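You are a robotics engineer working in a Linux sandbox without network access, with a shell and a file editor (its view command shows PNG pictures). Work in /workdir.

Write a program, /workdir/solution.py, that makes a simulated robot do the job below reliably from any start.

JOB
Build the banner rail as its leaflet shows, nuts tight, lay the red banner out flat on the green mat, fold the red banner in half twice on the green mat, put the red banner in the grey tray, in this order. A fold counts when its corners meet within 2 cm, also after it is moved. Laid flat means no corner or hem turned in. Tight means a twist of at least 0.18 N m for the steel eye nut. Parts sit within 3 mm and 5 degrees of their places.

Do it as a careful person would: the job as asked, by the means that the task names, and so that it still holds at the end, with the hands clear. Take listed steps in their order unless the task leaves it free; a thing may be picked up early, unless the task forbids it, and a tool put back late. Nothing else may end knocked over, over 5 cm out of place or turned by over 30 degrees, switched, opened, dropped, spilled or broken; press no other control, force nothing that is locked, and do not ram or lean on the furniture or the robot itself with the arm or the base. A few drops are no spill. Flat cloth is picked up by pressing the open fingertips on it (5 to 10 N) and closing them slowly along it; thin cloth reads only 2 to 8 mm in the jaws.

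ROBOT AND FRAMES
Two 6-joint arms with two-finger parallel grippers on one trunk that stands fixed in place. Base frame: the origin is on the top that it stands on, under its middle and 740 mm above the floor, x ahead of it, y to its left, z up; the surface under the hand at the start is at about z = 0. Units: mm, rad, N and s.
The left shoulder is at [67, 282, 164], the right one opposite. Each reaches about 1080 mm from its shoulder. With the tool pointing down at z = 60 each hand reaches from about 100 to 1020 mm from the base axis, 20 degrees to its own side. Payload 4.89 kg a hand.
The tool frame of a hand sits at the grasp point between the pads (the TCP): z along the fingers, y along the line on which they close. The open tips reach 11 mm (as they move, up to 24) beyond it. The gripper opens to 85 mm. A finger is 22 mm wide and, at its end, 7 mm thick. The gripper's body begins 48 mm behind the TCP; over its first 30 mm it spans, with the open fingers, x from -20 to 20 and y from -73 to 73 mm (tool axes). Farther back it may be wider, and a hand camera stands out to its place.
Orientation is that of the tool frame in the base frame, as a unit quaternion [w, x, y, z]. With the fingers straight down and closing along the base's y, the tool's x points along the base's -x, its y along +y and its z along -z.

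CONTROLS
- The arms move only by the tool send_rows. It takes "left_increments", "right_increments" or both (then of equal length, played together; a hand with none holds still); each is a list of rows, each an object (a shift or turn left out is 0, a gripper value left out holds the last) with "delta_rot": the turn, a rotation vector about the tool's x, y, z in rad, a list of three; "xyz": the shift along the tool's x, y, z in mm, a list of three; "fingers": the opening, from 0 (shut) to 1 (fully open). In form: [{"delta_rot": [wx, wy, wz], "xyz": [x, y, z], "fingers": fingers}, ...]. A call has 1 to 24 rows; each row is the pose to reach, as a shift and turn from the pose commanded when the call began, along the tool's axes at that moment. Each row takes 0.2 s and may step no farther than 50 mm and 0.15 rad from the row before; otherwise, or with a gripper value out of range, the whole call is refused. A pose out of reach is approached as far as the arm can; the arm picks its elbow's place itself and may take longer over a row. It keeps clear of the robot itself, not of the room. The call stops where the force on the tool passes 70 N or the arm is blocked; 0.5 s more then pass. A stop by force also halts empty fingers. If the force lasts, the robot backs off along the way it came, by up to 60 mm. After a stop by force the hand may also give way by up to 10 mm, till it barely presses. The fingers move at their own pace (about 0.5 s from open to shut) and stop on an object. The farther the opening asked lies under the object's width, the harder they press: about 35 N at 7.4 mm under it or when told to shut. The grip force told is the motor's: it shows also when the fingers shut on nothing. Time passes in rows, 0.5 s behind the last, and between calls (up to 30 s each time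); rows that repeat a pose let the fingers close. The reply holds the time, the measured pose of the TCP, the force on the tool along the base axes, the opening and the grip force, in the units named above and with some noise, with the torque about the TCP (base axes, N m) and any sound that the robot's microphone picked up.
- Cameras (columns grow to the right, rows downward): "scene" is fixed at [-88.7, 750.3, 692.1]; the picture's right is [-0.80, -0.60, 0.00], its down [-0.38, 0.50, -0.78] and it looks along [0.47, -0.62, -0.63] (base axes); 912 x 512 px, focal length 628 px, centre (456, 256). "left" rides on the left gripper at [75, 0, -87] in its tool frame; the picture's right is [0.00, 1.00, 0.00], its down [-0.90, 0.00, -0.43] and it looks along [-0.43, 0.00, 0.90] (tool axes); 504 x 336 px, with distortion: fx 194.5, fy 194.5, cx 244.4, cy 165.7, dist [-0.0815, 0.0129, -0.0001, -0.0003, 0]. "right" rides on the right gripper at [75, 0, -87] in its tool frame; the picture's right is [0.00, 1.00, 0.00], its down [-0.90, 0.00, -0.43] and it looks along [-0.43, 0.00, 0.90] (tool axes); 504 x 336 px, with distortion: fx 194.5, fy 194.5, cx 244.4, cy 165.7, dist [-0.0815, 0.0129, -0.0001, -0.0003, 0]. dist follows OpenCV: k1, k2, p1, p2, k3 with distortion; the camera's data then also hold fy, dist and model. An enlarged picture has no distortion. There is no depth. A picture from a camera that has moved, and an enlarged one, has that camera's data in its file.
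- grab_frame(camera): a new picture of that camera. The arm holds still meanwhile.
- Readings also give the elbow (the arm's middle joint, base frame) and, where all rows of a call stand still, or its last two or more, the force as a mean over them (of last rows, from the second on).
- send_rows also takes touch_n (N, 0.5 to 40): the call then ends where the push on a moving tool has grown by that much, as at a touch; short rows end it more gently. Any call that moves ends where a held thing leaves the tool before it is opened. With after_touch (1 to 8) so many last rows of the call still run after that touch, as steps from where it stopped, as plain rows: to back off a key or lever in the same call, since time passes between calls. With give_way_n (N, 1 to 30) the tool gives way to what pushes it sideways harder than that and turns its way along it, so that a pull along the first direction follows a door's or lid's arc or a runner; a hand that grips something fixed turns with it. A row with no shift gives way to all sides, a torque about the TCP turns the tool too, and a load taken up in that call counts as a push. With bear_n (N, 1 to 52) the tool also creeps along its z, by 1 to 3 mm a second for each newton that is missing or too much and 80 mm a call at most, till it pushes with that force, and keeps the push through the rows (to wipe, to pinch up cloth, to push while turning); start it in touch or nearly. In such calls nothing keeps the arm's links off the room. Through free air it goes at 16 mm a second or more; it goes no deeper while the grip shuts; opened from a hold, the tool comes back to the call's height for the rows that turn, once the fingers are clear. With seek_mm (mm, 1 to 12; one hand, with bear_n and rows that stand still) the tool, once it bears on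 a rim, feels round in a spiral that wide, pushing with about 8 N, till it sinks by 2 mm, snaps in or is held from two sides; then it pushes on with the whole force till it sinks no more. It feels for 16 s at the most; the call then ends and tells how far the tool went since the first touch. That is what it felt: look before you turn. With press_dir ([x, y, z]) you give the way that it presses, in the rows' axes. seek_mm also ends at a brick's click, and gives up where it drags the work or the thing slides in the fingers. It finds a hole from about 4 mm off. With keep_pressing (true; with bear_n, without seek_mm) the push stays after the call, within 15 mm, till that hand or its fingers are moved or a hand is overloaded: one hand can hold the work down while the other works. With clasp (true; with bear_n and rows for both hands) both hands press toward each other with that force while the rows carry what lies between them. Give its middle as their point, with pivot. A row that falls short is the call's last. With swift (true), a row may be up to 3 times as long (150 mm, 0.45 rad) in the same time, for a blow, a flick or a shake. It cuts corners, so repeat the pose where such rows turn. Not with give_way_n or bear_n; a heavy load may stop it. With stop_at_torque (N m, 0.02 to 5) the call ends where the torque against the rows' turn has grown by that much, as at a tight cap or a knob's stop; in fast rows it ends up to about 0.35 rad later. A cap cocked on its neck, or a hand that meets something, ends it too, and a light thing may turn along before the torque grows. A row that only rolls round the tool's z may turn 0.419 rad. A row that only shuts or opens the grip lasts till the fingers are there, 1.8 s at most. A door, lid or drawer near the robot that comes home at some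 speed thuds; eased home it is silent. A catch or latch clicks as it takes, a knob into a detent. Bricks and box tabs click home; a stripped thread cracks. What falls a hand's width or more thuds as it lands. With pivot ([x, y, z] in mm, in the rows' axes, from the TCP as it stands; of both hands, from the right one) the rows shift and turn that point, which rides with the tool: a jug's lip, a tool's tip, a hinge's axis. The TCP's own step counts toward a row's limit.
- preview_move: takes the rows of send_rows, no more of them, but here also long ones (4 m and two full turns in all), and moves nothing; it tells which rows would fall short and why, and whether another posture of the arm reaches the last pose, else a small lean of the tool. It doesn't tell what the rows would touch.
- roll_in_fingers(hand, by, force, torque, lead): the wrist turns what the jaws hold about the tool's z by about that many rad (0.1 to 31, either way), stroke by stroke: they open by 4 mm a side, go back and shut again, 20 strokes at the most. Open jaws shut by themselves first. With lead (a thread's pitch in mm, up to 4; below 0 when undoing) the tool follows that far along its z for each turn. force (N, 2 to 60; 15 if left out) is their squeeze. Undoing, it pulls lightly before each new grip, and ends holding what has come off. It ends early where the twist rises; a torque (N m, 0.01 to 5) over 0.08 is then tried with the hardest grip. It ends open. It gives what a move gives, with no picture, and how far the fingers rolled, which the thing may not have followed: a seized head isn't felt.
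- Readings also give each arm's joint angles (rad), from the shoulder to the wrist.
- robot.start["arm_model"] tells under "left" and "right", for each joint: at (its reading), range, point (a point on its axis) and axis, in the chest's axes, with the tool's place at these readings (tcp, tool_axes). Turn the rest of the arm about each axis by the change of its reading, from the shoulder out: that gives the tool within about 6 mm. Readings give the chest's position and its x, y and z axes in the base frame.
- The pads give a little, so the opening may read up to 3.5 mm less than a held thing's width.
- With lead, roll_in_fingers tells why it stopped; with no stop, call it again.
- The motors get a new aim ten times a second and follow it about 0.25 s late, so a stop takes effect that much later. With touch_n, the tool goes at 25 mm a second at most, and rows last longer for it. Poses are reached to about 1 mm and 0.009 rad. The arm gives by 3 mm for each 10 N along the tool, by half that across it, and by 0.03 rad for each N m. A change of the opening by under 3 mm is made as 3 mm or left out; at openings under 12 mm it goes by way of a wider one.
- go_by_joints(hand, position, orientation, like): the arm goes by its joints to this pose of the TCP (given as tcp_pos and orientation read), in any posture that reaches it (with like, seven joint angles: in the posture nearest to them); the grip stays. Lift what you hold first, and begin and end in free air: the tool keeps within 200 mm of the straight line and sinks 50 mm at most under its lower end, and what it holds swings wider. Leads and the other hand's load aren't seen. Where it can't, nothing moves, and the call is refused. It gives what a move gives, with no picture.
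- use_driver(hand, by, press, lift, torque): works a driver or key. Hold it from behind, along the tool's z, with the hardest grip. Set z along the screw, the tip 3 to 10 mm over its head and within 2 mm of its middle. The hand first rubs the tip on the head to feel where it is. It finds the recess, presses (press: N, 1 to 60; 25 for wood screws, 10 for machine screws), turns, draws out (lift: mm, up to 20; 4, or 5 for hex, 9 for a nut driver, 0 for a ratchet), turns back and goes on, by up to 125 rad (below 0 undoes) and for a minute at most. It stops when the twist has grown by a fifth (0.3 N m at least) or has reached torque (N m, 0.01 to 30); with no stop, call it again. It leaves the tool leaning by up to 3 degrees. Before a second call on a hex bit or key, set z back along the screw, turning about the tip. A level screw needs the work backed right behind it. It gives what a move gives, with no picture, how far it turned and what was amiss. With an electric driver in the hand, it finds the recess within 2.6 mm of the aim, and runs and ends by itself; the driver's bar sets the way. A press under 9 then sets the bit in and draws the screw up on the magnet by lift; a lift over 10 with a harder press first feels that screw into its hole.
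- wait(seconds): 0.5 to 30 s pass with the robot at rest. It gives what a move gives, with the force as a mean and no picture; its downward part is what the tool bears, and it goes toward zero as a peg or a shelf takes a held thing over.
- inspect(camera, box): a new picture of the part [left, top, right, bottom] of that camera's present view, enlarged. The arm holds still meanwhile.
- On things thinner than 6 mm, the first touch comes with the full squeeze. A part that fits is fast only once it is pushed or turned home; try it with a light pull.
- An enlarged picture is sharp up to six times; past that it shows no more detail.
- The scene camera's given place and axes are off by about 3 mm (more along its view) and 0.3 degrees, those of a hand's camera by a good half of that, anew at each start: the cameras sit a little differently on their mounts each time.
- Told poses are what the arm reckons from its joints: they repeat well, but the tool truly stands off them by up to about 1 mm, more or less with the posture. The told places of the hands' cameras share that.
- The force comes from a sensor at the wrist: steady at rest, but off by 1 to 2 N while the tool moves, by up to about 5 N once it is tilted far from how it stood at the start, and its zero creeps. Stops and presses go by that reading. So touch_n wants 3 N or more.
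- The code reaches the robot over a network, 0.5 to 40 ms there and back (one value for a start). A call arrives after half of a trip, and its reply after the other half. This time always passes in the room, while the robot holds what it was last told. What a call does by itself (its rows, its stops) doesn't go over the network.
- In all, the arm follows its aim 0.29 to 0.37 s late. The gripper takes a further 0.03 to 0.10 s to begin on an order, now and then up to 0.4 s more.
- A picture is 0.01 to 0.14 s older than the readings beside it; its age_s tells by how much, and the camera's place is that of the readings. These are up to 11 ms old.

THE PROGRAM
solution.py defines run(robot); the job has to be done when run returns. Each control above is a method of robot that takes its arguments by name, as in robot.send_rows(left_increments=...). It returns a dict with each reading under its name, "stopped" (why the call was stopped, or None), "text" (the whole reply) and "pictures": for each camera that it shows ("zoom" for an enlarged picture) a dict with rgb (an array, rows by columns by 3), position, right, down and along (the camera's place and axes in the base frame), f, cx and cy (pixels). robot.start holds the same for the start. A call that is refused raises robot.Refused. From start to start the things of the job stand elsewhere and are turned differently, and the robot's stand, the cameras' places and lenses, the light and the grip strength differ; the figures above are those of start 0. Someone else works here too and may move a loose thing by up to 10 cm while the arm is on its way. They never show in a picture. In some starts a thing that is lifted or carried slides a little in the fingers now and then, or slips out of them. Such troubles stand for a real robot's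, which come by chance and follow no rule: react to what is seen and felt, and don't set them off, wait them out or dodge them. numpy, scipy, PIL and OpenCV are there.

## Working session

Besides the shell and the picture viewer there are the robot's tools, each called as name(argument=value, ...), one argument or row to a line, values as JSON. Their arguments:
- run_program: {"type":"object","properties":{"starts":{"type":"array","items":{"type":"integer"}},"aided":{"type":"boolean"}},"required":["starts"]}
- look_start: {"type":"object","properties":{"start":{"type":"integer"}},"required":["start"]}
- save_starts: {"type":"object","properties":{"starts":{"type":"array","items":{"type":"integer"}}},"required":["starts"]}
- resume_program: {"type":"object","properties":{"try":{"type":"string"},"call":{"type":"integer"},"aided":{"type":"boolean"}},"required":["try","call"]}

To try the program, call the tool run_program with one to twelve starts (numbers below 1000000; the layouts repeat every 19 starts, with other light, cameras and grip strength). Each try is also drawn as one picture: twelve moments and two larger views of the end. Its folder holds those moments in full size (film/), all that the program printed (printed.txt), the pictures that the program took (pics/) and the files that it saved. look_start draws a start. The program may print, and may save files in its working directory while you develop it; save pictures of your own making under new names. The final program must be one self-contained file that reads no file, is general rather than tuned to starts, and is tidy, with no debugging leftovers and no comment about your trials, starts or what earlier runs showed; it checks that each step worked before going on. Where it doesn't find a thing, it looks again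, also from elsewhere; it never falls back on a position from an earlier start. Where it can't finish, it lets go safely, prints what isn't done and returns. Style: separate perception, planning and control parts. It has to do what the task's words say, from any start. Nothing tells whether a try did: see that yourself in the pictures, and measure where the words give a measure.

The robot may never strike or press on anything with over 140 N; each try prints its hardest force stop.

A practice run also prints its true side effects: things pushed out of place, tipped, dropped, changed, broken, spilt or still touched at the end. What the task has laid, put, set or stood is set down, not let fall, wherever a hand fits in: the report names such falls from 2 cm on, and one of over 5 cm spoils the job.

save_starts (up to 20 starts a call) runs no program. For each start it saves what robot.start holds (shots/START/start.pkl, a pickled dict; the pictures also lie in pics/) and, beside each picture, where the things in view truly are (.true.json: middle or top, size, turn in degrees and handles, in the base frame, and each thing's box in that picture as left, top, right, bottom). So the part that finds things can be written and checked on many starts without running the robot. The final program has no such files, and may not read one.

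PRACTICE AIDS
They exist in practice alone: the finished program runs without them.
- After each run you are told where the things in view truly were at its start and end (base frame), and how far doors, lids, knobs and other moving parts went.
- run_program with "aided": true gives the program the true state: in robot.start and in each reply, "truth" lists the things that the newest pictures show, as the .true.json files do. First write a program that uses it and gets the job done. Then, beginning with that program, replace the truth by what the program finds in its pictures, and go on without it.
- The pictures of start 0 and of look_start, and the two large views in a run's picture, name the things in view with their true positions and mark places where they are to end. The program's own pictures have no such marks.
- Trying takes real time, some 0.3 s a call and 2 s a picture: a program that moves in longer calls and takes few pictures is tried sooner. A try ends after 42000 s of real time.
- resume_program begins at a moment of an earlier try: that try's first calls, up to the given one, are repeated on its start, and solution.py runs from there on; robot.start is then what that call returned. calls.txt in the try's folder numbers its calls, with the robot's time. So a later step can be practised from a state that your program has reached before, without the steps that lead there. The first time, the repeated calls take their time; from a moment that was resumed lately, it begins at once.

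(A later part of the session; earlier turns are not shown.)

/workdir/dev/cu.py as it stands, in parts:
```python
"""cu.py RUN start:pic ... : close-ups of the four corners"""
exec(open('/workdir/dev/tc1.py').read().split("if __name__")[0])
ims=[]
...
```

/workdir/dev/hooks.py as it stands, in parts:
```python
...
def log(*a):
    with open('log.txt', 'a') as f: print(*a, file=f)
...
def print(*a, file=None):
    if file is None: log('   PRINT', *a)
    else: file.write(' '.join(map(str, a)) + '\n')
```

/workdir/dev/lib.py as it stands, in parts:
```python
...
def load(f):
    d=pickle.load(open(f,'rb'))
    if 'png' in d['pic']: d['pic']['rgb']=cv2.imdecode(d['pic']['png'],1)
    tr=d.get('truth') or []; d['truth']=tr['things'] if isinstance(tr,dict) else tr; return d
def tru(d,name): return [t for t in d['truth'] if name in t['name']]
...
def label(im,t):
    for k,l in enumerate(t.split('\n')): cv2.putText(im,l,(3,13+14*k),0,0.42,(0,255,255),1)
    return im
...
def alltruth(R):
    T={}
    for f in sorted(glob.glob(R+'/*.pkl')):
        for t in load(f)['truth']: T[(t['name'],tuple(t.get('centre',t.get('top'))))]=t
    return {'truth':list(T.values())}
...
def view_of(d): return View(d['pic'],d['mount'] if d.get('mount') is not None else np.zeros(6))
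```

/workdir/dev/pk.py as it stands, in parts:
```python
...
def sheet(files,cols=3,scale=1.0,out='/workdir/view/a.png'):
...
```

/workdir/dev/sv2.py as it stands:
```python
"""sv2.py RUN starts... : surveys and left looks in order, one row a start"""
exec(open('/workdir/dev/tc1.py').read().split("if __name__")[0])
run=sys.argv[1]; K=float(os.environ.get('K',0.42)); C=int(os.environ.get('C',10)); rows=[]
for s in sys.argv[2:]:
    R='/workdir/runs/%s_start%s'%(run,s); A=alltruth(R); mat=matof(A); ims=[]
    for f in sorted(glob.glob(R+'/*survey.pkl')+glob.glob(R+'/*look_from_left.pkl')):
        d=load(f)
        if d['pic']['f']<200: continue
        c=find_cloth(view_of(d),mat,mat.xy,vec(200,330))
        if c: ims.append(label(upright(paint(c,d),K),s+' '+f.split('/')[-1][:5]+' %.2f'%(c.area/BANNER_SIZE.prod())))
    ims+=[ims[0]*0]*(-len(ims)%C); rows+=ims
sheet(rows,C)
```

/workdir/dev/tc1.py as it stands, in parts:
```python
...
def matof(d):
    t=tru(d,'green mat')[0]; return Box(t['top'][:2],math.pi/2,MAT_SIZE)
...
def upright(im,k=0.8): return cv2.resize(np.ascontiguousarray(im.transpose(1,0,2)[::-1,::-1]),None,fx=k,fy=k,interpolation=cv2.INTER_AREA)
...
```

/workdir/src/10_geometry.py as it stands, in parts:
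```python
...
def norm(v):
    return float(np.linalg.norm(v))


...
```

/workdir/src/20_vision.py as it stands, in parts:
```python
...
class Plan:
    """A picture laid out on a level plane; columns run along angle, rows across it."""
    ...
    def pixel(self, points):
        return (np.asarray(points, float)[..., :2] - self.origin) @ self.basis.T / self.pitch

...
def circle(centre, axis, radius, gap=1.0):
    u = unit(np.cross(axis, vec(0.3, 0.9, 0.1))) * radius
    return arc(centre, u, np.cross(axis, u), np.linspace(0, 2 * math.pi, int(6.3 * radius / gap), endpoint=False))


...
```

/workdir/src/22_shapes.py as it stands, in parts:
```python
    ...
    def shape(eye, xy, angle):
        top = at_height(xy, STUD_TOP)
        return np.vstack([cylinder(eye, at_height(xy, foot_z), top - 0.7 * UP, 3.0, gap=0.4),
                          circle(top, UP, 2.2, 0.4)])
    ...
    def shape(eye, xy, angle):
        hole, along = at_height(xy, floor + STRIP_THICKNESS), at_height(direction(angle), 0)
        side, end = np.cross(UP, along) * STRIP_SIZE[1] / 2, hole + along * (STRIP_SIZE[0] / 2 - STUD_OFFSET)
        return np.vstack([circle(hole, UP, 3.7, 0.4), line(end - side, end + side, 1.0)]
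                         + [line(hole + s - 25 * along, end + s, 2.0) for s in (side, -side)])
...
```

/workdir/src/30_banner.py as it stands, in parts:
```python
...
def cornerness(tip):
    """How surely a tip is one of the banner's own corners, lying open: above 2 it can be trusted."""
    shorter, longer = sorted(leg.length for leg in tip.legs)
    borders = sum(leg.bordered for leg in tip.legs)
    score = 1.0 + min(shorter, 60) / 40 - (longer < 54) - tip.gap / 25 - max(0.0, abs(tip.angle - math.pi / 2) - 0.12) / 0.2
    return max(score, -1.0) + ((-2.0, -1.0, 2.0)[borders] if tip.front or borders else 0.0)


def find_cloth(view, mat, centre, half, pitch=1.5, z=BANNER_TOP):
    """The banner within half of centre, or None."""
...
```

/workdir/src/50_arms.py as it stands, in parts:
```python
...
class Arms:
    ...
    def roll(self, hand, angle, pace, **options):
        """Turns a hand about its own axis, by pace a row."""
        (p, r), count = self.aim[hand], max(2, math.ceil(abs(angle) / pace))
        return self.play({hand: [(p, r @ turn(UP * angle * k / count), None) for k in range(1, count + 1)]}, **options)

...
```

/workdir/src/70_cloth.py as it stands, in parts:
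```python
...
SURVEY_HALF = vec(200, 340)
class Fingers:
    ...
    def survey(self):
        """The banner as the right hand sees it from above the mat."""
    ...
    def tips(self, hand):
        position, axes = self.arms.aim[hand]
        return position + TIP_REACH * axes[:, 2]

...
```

View /workdir/view/a.png

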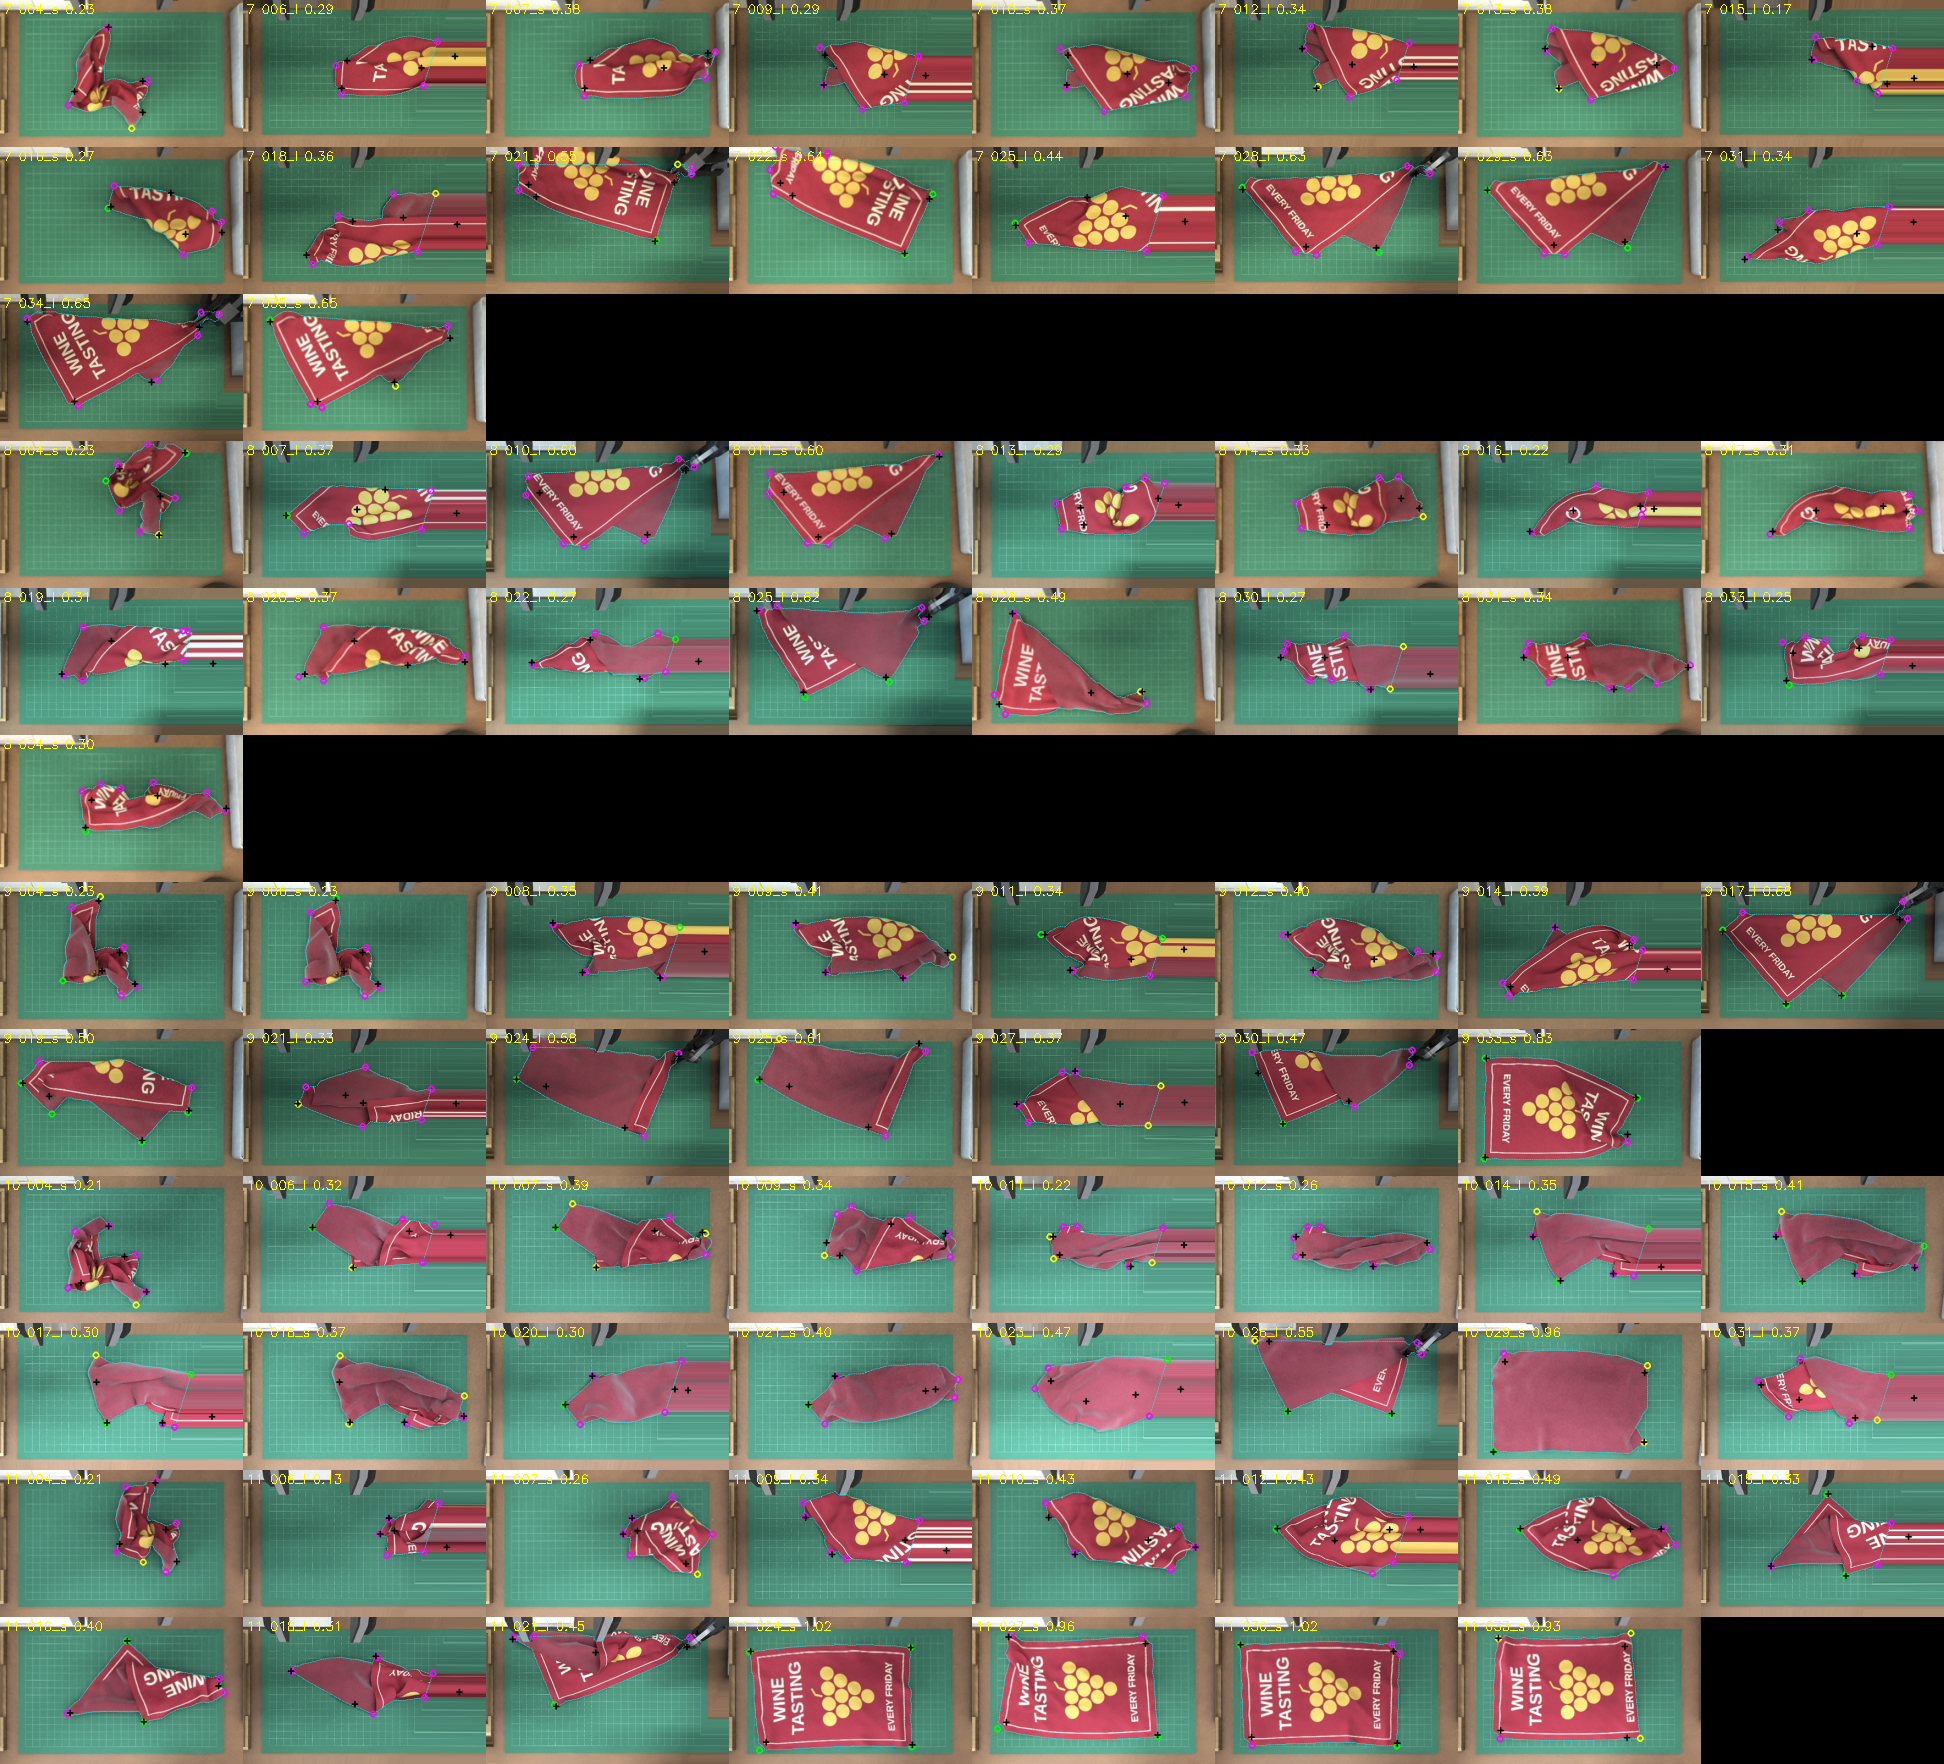

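```bash
cd /workdir && cat > dev/an7.py <<'E'
"""per opener drag: how near the hand is to a true corner, where the other corners trail"""
import sys,glob,re,numpy as np
V=lambda s:[np.array([float(x) for x in m.split(',')]) for m in re.findall(r'\(([-\d.,]+)\)',s)]
for R in sorted(glob.glob('/workdir/runs/%s_start*'%sys.argv[1]),key=lambda r:int(r.split('start')[1])):
    L=open(R+'/log.txt').read().splitlines(); P={}; W={}; n=0; st=0; out=''
    for l in L:
        m=re.match(r'(\d+) [\d.]+ ',l)
        if m:
            n=m.group(1)
            for h,p,w in re.findall(r' ([lr])\(([-\d.,]+)\) F\S+ \S+ \S+ w([\d.]+)',l): P[h]=np.array([float(x) for x in p.split(',')]); W[h]=float(w)
        if l.startswith('   C survey'): Cs=np.array(V(l)[:4])
        if l.startswith('   = pinch'): spot=V(l)[0]
        if l.startswith('   = COR'):
            st=1; out='%s #%s %s spot->corner %s w%.1f'%(R.split('start')[1],n,l.split()[1],np.sort(np.linalg.norm(Cs[:,:2]-spot,axis=1))[:2].round(),W['r'])
        if st==1 and l.startswith('   C look'):
            C=np.array(V(l)[:4]); d=np.linalg.norm(C-(P['r']-(0,0,24)),axis=1); k=d.argmin(); out+=' held%d d %s'%(k,np.roll(d,-k).round()); st=2
        if st==2 and l.startswith('   = tips'):
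            T=re.findall(r'k([-\d.]+) d(\d+)',l); T=sorted(T,key=lambda t:-int(t[1]))[:2]; out+=' seen '+' '.join('%s/k%s'%(b,a) for a,b in T); st=3
        if st>=2 and re.match(r'   = (NOOPP|NONXT|NXT)',l): print(out,l.split()[1]); st=0
E
python dev/an7.py 023
```

```text
7 #11 COR1.3 spot->corner [ 47. 101.] w4.0 held0 d [ 51. 111. 298. 312.] seen 327/k-1.0 315/k1.0 NOOPP
7 #23 COR1.0 spot->corner [44. 95.] w2.9 held3 d [ 44. 321. 322. 164.] seen 328/k-1.0 323/k-0.1 NOOPP
7 #36 COR1.1 spot->corner [ 49. 162.] w1.9 held3 d [ 46. 302. 348. 208.] seen 345/k-2.0 342/k-0.2 NOOPP
7 #48 COR1.7 spot->corner [41. 76.] w6.5 held0 d [ 21.  98. 146. 279.] seen 286/k-1.0 278/k0.5 NOOPP
7 #61 COR2.0 spot->corner [ 36. 137.] w2.9 held3 d [ 16. 281. 414. 152.] seen 407/k-3.0 323/k-0.0 NONXT
7 #90 COR2.0 spot->corner [ 40. 166.] w2.9 held2 d [ 19. 168. 457. 275.] seen 459/k4.2 428/k-1.3 NONXT
7 #118 COR2.0 spot->corner [ 42. 193.] w2.4 held0 d [ 18. 165. 468. 368.] seen 465/k-2.0 366/k-3.0 NONXT
8 #12 COR2.0 spot->corner [ 39. 101.] w2.3 held2 d [ 18. 205. 456. 264.] seen 455/k4.2 412/k-0.5 NONXT
8 #40 COR1.9 spot->corner [ 29. 170.] w1.6 held3 d [ 36. 272. 276. 100.] seen 348/k0.2 335/k0.0 NOOPP
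8 #52 COR1.7 spot->corner [45. 87.] w2.3 held0 d [ 77. 100. 380. 263.] seen 377/k-2.0 221/k-2.0 NOOPP
8 #64 COR0.5 spot->corner [ 34. 100.] w2.9 held2 d [ 19. 136. 406. 278.] seen 403/k-0.9 362/k0.2 NOOPP
8 #76 COR0.5 spot->corner [ 42. 126.] w2.3 held0 d [ 35. 166. 448. 299.] seen 446/k-3.0 281/k-0.2 NXT-90
8 #114 COR1.5 spot->corner [46. 99.] w1.6 held0 d [ 51. 177. 395. 278.] seen 393/k-1.2 381/k-1.6 NOOPP
8 #126 COR0.1 spot->corner [ 35. 177.] w3.2 held0 d [ 16. 158. 326. 344.] seen 345/k-1.0 341/k4.2 NOOPP
9 #22 COR0.7 spot->corner [44. 78.] w4.5 held0 d [ 29. 132. 405. 317.] seen 404/k-2.0 310/k-1.0 NOOPP
9 #34 COR1.8 spot->corner [ 27. 123.] w2.5 held0 d [ 38. 153. 383. 310.] seen 393/k2.2 306/k-3.0 NOOPP
9 #46 COR1.3 spot->corner [ 31. 112.] w2.0 held2 d [ 33. 116. 437. 324.] seen 458/k-0.1 448/k-1.3 NXT0
9 #79 COR2.0 spot->corner [40. 76.] w2.5 held0 d [ 21. 245. 425. 299.] seen 425/k1.8 407/k-1.0 NONXT
9 #107 COR2.0 spot->corner [39. 78.] w2.5 held2 d [ 18. 180. 453. 311.] seen 452/k-0.1 427/k-1.4 NXT-90
10 #11 COR1.7 spot->corner [55. 97.] w5.6 held0 d [ 48. 147. 394. 285.] seen 395/k2.4 367/k0.8 NOOPP
10 #32 COR2.0 spot->corner [15. 45.] w3.2 held2 d [ 47. 163. 340. 357.] seen 368/k0.6 357/k1.3 NOOPP
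10 #44 COR1.0 spot->corner [24. 70.] w3.2 held1 d [ 57. 312. 375. 176.] seen 379/k1.8 378/k-1.0 NOOPP
10 #57 COR2.0 spot->corner [ 67. 167.] w3.6 held1 d [ 61. 296. 319. 163.] seen 346/k-1.0 339/k2.1 NOOPP
10 #69 COR2.0 spot->corner [ 60. 158.] w2.0 held3 d [ 70. 294. 361.  80.] seen 366/k2.3 331/k0.6 NOOPP
10 #81 COR2.0 spot->corner [42. 68.] w2.4 held1 d [ 42. 270. 367. 144.] seen 408/k0.8 377/k-0.5 NXT0
11 #11 COR1.2 spot->corner [ 38. 117.] w4.0 held3 d [ 18. 200. 178. 212.] seen 212/k2.0 200/k-3.0 NOOPP
11 #23 COR1.2 spot->corner [ 17. 161.] w3.2 held3 d [ 36. 299. 375. 115.] seen 392/k-0.7 376/k1.0 NOOPP
11 #36 COR1.2 spot->corner [ 57. 152.] w3.6 held1 d [ 48. 255. 409. 124.] seen 411/k3.9 168/k-1.9 NOOPP
11 #48 COR2.0 spot->corner [ 38. 127.] w2.8 held3 d [ 26. 272. 387. 207.] seen 390/k-1.0 273/k4.4 NOOPP
11 #60 COR2.0 spot->corner [ 42. 187.] w2.8 held0 d [ 23. 242. 449. 278.] seen 447/k-0.8 236/k-3.0 NXT0
12 #11 COR2.0 spot->corner [ 35. 113.] w2.5 held2 d [ 18. 184. 433. 259.] seen 432/k4.3 398/k-1.0 NXT0
13 #11 COR2.0 spot->corner [ 36. 124.] w2.8 held2 d [ 18. 152. 456. 271.] seen 457/k2.3 416/k-1.0 NXT0
14 #11 COR2.0 spot->corner [ 35. 132.] w2.4 held2 d [ 21. 220. 457. 271.] seen 454/k2.4 362/k-1.0 NXT0
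15 #11 COR2.0 spot->corner [ 39. 136.] w2.8 held2 d [ 19. 115. 444. 251.] seen 455/k3.3 396/k-3.0 NXT0
16 #11 COR2.0 spot->corner [ 36. 122.] w2.4 held2 d [ 18. 200. 426. 324.] seen 424/k2.4 349/k-1.0 NONXT
16 #40 COR2.0 spot->corner [ 26. 183.] w2.4 held1 d [ 17. 297. 466. 127.] seen 465/k0.7 417/k-2.6 NXT-90
16 #77 COR2.0 spot->corner [ 37. 161.] w2.4 held2 d [ 18. 126. 343. 296.] seen 412/k-0.9 346/k-2.0 NONXT
16 #107 COR1.7 spot->corner [ 22. 126.] w2.4 held2 d [ 24.  71. 406. 271.] seen 407/k1.2 406/k4.3 NXT-90
17 #11 COR2.0 spot->corner [ 38. 114.] w2.8 held2 d [ 20. 231. 452. 338.] seen 453/k-0.5 308/k-0.8 NXT0
18 #12 COR1.2 spot->corner [ 47. 197.] w4.1 held3 d [ 36. 332. 351. 140.] seen 390/k-0.1 376/k-0.7 NOOPP
18 #35 COR1.9 spot->corner [ 42. 121.] w2.7 held1 d [ 61. 329. 431.  81.] seen 432/k3.4 347/k-1.2 NXT-90
18 #73 COR2.0 spot->corner [ 43. 110.] w2.4 held1 d [ 33. 340. 426. 124.] seen 439/k1.4 428/k-0.3 NXT-90
18 #112 COR2.0 spot->corner [40. 96.] w3.1 held3 d [ 35. 244. 408.  70.] seen 409/k-2.0 249/k0.7 NXT0
```

```bash
cd /workdir && C=8 K=0.55 python dev/sv2.py 023 16 18 14 15 && cat dev/tc1.py
```

```text
exec(open('/workdir/dev/lib.py').read())
def matof(d):
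    t=tru(d,'green mat')[0]; return Box(t['top'][:2],math.pi/2,MAT_SIZE)
def paint(c,d=None,k=0.7):
    im=c.plan.rgb[:,:,::-1].copy(); P=lambda p:tuple(int(round(v)) for v in c.plan.pixel(p))
    for p in c.outline: cv2.circle(im,P(p),0,(255,255,0),-1)
    for t in c.tips():
        k=cornerness(t); cv2.circle(im,P(t.xy),5,(0,255,0) if k>2 else (0,255,255) if k>1 else (255,0,255),2)
    if d and tru(d,'red banner'):
        for q in tru(d,'red banner')[0]['own_corners']: cv2.drawMarker(im,P(np.array(q[:2])),(0,0,0),cv2.MARKER_CROSS,10,2)
    return im
def upright(im,k=0.8): return cv2.resize(np.ascontiguousarray(im.transpose(1,0,2)[::-1,::-1]),None,fx=k,fy=k,interpolation=cv2.INTER_AREA)
if __name__=='__main__':
    ims=[]
    for f in sys.argv[2:]:
        d=load(f); mat=matof(d); t0=time.time(); c=find_cloth(view_of(d),mat,mat.xy,vec(200,340))
        if c: ims.append(label(upright(paint(c,d)),f.split('/')[-2][:3]+f.split('start')[1][:-4]+' %.2f %s'%(c.area/BANNER_SIZE.prod(),'cut' if c.cut_off else '')))
    print(time.time()-t0); sheet(ims,int(sys.argv[1]))
```

View /workdir/view/a.png

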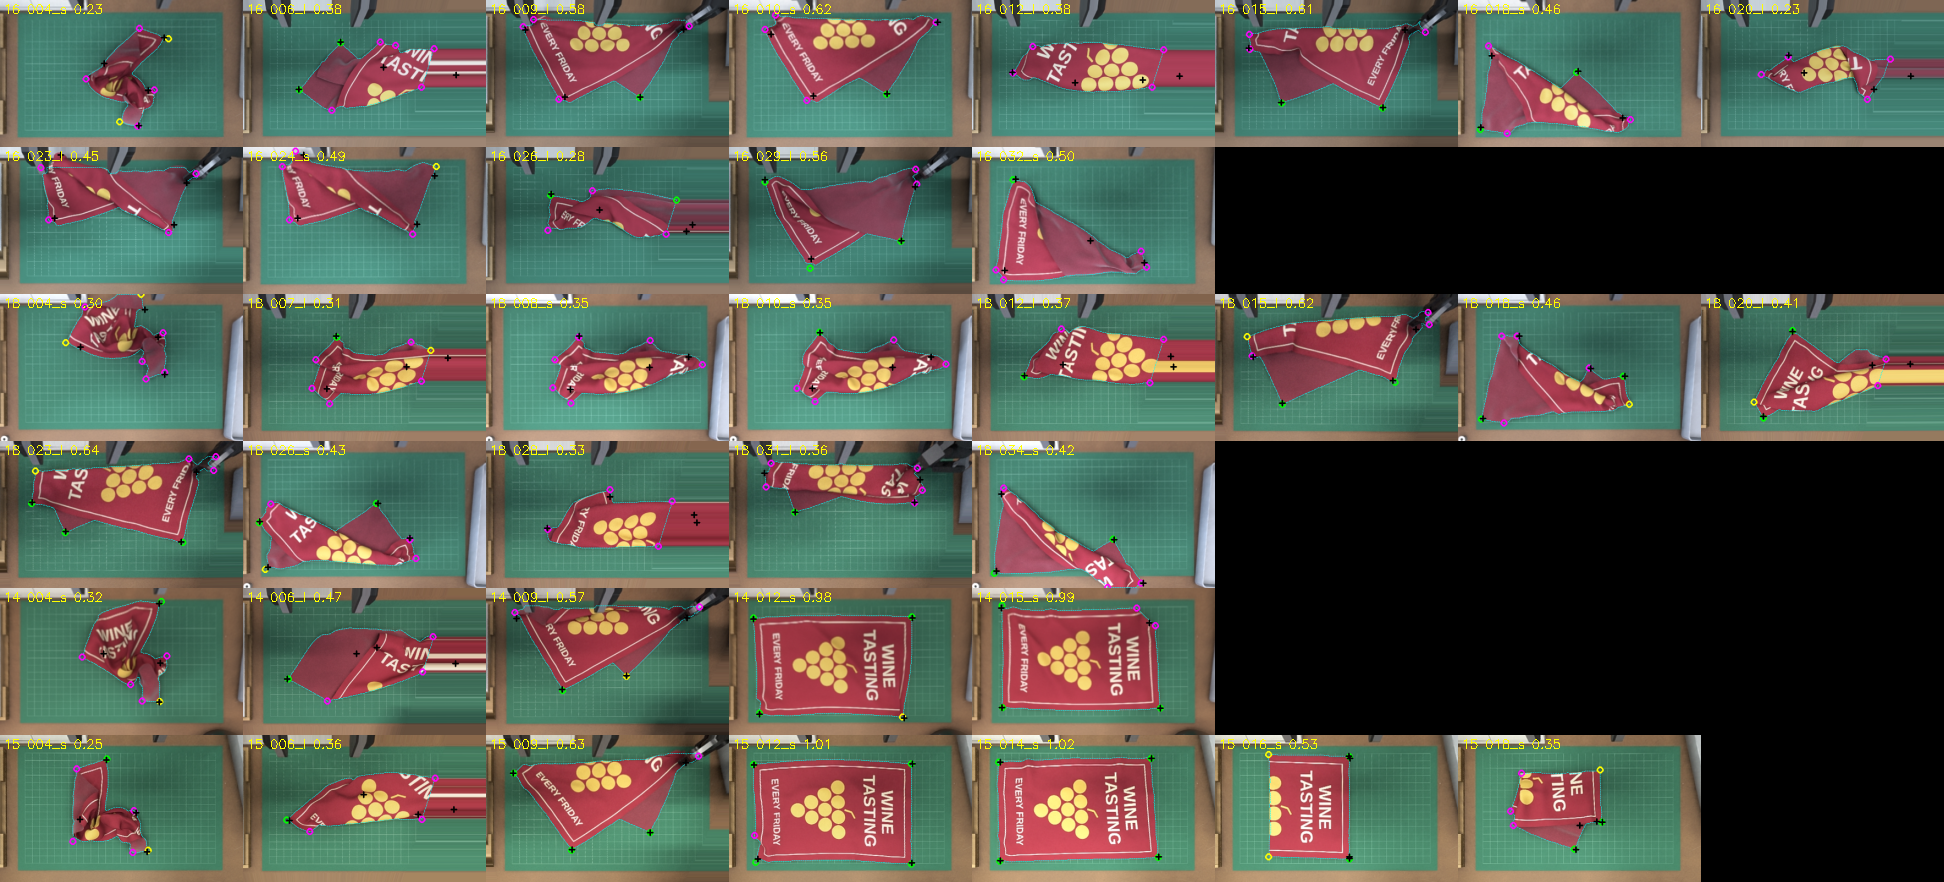

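```bash
cd /workdir && ls runs | grep -E '^02[0-3]' | tr '\n' ' '; cat > dev/hp.py <<'E'
exec(open('/workdir/dev/tc1.py').read().split("if __name__")[0])
ims=[]
for s in range(19):
    for run in ('023','022'):
        R='/workdir/runs/%s_start%d'%(run,s); fs=sorted(glob.glob(R+'/*survey.pkl'))
        if not fs: continue
        mat=matof(alltruth(R)); d=load(fs[0]); c=find_cloth(view_of(d),mat,mat.xy,SURVEY_HALF)
        p=Plan(view_of(d),c.centre,170,4.5,0.9); im=p.rgb[:,:,::-1].copy(); P=lambda q:tuple(int(round(v)) for v in p.pixel(q))
        for t in c.tips():
            k=cornerness(t); cv2.circle(im,P(t.xy),5,(0,255,0) if k>2 else (0,255,255) if k>1 else (255,0,255),2)
        T=tru(d,'red banner')[0]['own_corners']
        for q in T: cv2.drawMarker(im,P(np.array(q[:2])),(0,0,0),cv2.MARKER_CROSS,10,2)
        im=upright(im,1); H=im.shape[0]
        for i,q in enumerate(T):
            u,v=P(np.array(q[:2])); cv2.putText(im,'%d z%.0f'%(i,q[2]),(H-v+6,H-u),0,0.4,(255,255,255),1)
        ims.append(label(im,'%s_%d'%(run,s))); break
sheet(ims,5)
E
python dev/hp.py
```

```text
020_start0 021_start0 022_start0 022_start1 022_start10 022_start11 022_start2 022_start3 022_start4 022_start5 022_start6 022_start7 022_start8 022_start9 023_start10 023_start11 023_start12 023_start13 023_start14 023_start15 023_start16 023_start17 023_start18 023_start7 023_start8 023_start9 
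```

View /workdir/view/a.png

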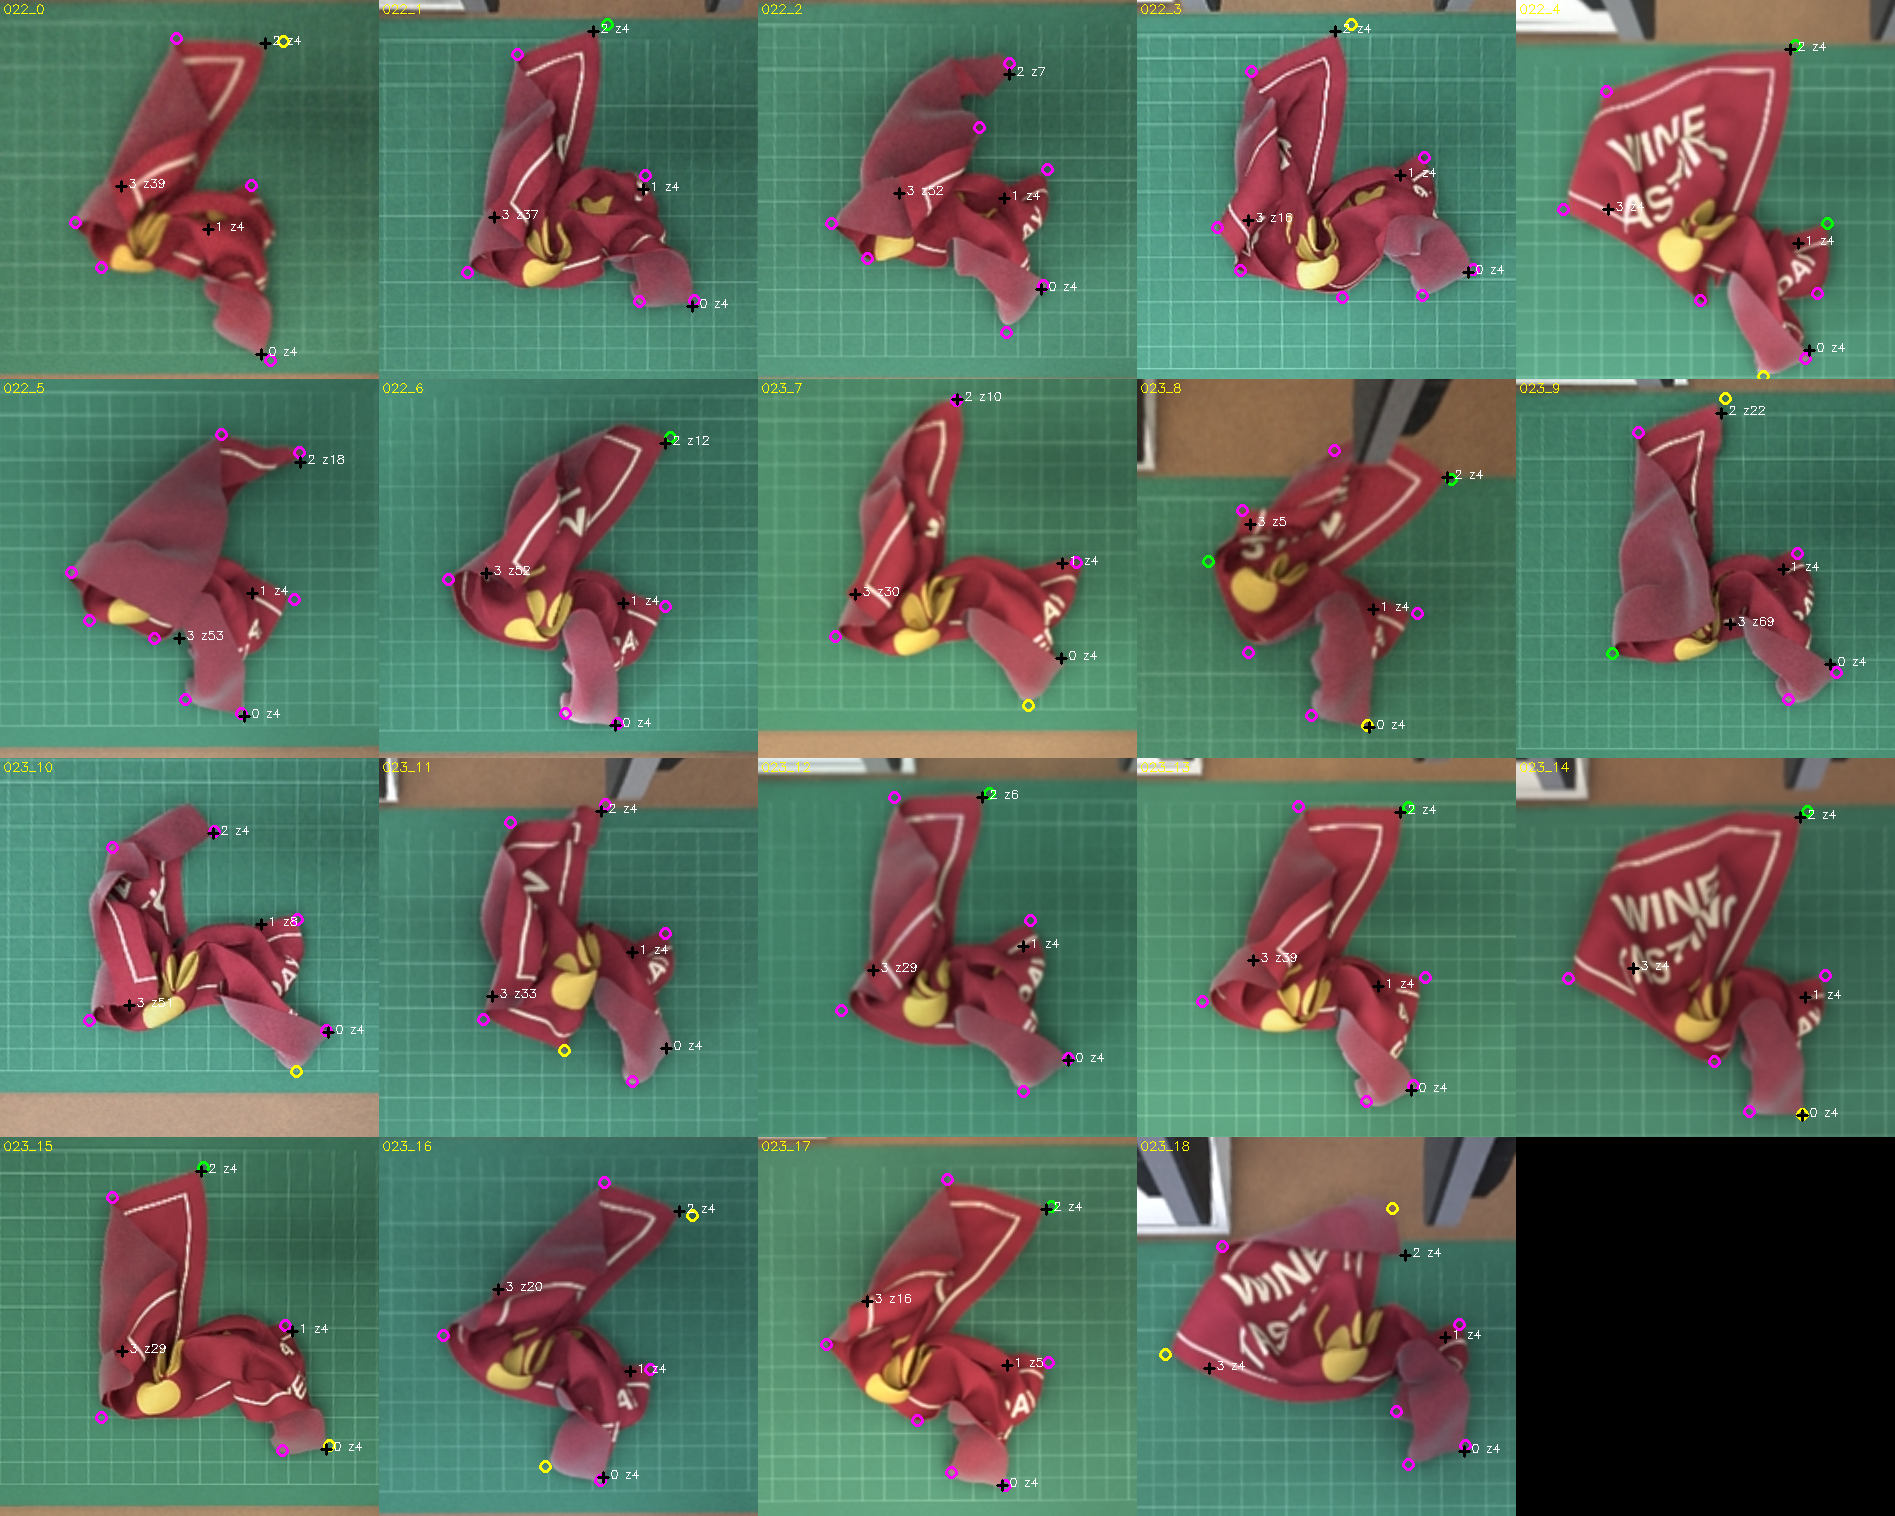

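```bash
cd /workdir && python dev/an6.py 023; python dev/an6.py 022; for s in 8 12 13 14 15 16 17; do echo == $s; grep -B1 -m2 "C taut" runs/023_start$s/log.txt | cut -c1-210; done
```

```text
10 113 l corner 2 way -1 pinched [ 12   1 -19] taut [ 10  15 -12] laid [10 16 -6] end [10 56] z 4.0 hem 412
10 113 r corner 1 way -1 pinched [ 2  8 -8] taut [ -3  17 -26] laid [ 3 34 -8] end [-13  77] z 4.0 hem 412
11 93 l corner 3 way -1 pinched [ 12  -7 -20] taut [ 14  -5 -19] laid [-4  2 -6] end [-3 40] z 4.0 hem 398
11 93 r corner 0 way -1 pinched [-3 21 -5] taut [ 13  15 -10] laid [19 18  1] end [11 60] z 8.0 hem 398
11 106 l corner 2 way +1 pinched [ 19  11 -16] taut [  4  10 -20] laid [ 8 19 -6] end [ 9 48] z 4.0 hem 374
11 106 r corner 1 way +1 pinched [  8   2 -20] taut [  4  -7 -18] laid [-10   1  -6] end [-10  40] z 4.0 hem 374
11 120 l corner 3 way -1 pinched [  2   0 -18] taut [ -4  -9 -13] laid [-13   1  -5] end [-15  42] z 4.0 hem 398
11 120 r corner 0 way -1 pinched [  8  12 -15] taut [ 5 17 -8] laid [12 16 -4] end [ 7 58] z 9.0 hem 398
11 133 l corner 2 way +1 pinched [  8   8 -17] taut [  8   9 -16] laid [10 15 -6] end [ 5 54] z 4.0 hem 346
11 133 r corner 1 way +1 pinched [ 12  37 -26] taut [  2 -21 -41] laid [-23  -3  -6] end [-17  38] z 4.0 hem 346
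12 43 l corner 1 way -1 pinched [  7  26 -22] taut [ -7   8 -32] laid [-11  35  -5] end [23 65] z 4.0 hem 430
12 43 r corner 2 way -1 pinched [-4 17 -6] taut [  8   9 -16] laid [20 14 -7] end [30 69] z 4.0 hem 430
14 43 l corner 1 way -1 pinched [  2  28 -24] taut [-10   6 -36] laid [-21  29   8] end [ 3 56] z 5.0 hem 395
14 43 r corner 2 way -1 pinched [ 1 18 -6] taut [ 10  12 -13] laid [29 14 -1] end [28 37] z 4.0 hem 395
14 57 l corner 0 way +1 pinched [  7   9 -15] taut [  8   5 -17] laid [ 9 15 -7] end [ 6 64] z 4.0 hem 405
14 57 r corner 3 way +1 pinched [-27  10 -24] taut [-18  22 -12] laid [-32  24  -6] end [-34  49] z 4.0 hem 405
15 44 l corner 1 way -1 pinched [ 10   1 -18] taut [  7   2 -20] laid [ 6 17 -5] end [-1 62] z 6.0 hem 420
15 44 r corner 2 way -1 pinched [-4 17 -6] taut [  9   7 -16] laid [17 13 -9] end [15 65] z 4.0 hem 420
17 43 l corner 1 way -1 pinched [ 11  -2 -20] taut [ 10   0 -19] laid [10 18 -6] end [ 8 64] z 4.0 hem 417
17 43 r corner 2 way -1 pinched [20  1 -6] taut [ 13   2 -17] laid [21 12 -8] end [16 60] z 4.0 hem 417
2 43 l corner 0 way -1 pinched [ 15  42 -25] taut [ 17   2 -53] laid [13 44 -7] end [25 24] z 4.0 hem 400
2 43 r corner 3 way -1 pinched [ 12   4 -18] taut [ 12   0 -19] laid [15 16 -7] end [18 38] z 4.0 hem 400
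5 119 l corner 1 way -1 pinched [  3  -4 -18] taut [  2  -6 -17] laid [-8  1 -5] end [-8 32] z 4.0 hem 341
5 119 r corner 2 way -1 pinched [-26  -5 -27] taut [-11   7 -46] laid [-37 -11  -8] end [-31   8] z 4.0 hem 341
7 115 l corner 0 way -1 pinched [  9  11 -14] taut [ 10  11 -14] laid [10 16 -7] end [ 6 48] z 4.0 hem 428
7 115 r corner 3 way -1 pinched [  8   6 -19] taut [  8   3 -19] laid [12 16 -7] end [11 47] z 4.0 hem 428
10 56 l corner 0 way -1 pinched [ 20   4 -21] taut [  4   4 -25] laid [ -4 -10  -7] end [ -1 -17] z 4.0 hem 353
10 56 r corner 3 way -1 pinched [-6  0 -5] taut [-9  0 -5] laid [-4  1 -6] end [-3 30] z 4.0 hem 353
== 8
24 34.5 carry<tauten  l(171.6,70.3,284.0) F(0.1,-1.3,0.2) T0.01 j1.60 w1.6 r(184.5,-360.2,278.6) F(-0.0,-1.4,-0.1) T-0.13 j-0.62 w2.3 
   C taut 435 (175,70,226) (168,-61,67) (163,-379,248) (205,-230,46) open 0.18 top 277.0
--
88 146.3 carry<tauten  l(170.8,61.1,284.1) F(0.3,-1.5,0.0) T-0.03 j0.76 w2.9 r(183.4,-350.0,279.6) F(-0.0,-0.9,-0.2) T-0.16 j-0.43 w2.3 
   C taut 415 (153,-375,234) (138,-244,110) (184,76,252) (151,-9,68) open 0.18 top 285.0
== 12
24 35.4 carry<tauten  l(222.6,68.9,284.5) F(0.5,-0.2,-0.9) T-0.02 j1.86 w2.5 r(232.0,-368.2,281.7) F(-1.1,1.3,-0.3) T0.02 j-0.78 w2.5 
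   C taut 440 (220,85,243) (210,-61,57) (213,-380,246) (259,-244,52) open 0.2 top 278.0
--
38 55.7 carry<tauten  l(533.1,60.3,319.1) F(0.3,-6.9,-0.6) T-0.12 j0.42 w2.5 r(533.7,-282.1,319.0) F(-0.6,7.3,-0.5) T0.07 j0.00 w2.5 
   C taut 337 (546,107,69) (540,68,263) (526,-291,279) (570,-315,76) open 0.16 top 311.0
== 13
23 33.3 carry<tauten  l(172.8,68.6,283.0) F(-0.1,-0.5,-0.3) T-0.01 j1.82 w2.8 r(186.3,-365.0,278.9) F(0.1,1.8,-0.2) T0.13 j-0.62 w2.8 
   C taut 440 (171,78,225) (159,-43,87) (161,-377,249) (182,-235,45) open 0.2 top 277.0
--
37 54.8 carry<tauten  l(484.6,59.2,320.0) F(0.0,-7.7,-0.1) T-0.03 j0.46 w2.8 r(485.2,-281.2,319.2) F(-0.9,8.0,0.1) T0.03 j0.00 w2.8 
   C taut 335 (503,112,74) (474,54,276) (477,-282,277) (497,-310,70) open 0.18 top 311.0
== 14
24 34.3 carry<tauten  l(171.0,70.3,284.0) F(0.2,-1.0,0.0) T0.01 j0.28 w1.6 r(184.1,-362.7,279.9) F(-1.4,-1.9,-1.2) T-0.12 j-0.60 w2.4 
   C taut 440 (159,93,234) (168,-63,61) (162,-384,251) (193,-201,68) open 0.2 top 278.0
--
38 55.9 carry<tauten  l(482.4,64.2,318.5) F(0.2,-8.1,-0.6) T-0.13 j0.45 w2.0 r(482.8,-281.9,318.6) F(0.3,8.6,-0.1) T0.08 j0.00 w2.4 
   C taut 342 (500,108,65) (492,70,259) (473,-294,282) (496,-312,72) open 0.16 top 312.0
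== 15
25 35.6 carry<tauten  l(223.3,123.1,284.1) F(-0.2,-1.0,-0.3) T-0.01 j1.29 w2.3 r(229.3,-312.4,282.5) F(-1.2,1.3,-1.3) T0.05 j-0.55 w2.8 
   C taut 440 (221,141,250) (184,4,71) (215,-328,246) (237,-196,49) open 0.22 top 278.0
--
39 57.0 carry<tauten  l(535.1,111.9,318.6) F(-0.4,-5.0,-0.3) T-0.03 j0.33 w2.8 r(534.9,-226.1,319.0) F(-0.1,5.0,0.0) T0.01 j0.12 w2.8 
   C taut 332 (545,163,72) (528,114,275) (526,-233,279) (562,-265,75) open 0.19 top 311.0
== 16
24 36.4 carry<tauten  l(216.3,115.2,283.4) F(-0.1,-1.3,-0.2) T0.01 j-0.04 w1.6 r(223.3,-308.7,282.5) F(-0.2,1.3,-0.3) T0.07 j-0.45 w2.4 
   C taut 427 (199,121,225) (227,-10,55) (215,-327,248) (245,-180,59) open 0.2 top 276.0
--
51 79.5 carry<tauten  l(217.7,121.0,284.4) F(0.0,-0.1,-0.2) T-0.01 j1.66 w2.4 r(223.6,-314.3,282.7) F(-0.1,0.6,0.0) T0.02 j-0.69 w2.4 
   C taut 440 (197,-228,62) (210,-318,245) (244,47,50) (217,134,242) open 0.26 top 277.0
== 17
25 35.6 carry<tauten  l(221.7,122.3,283.5) F(0.2,-0.9,-0.5) T-0.01 j1.03 w1.2 r(229.2,-312.5,282.7) F(-0.6,0.8,-0.3) T0.04 j-0.52 w2.8 
   C taut 440 (213,143,256) (204,-6,53) (214,-332,248) (230,-114,106) open 0.23 top 275.0
--
38 57.3 carry<tauten  l(533.5,110.0,319.2) F(0.1,-1.2,-0.3) T0.05 j0.34 w2.5 r(533.2,-224.3,319.4) F(0.3,1.5,-0.4) T0.01 j0.12 w2.8 
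   C taut 333 (565,173,78) (524,110,276) (520,-226,278) (534,-246,60) open 0.2 top 310.0
```

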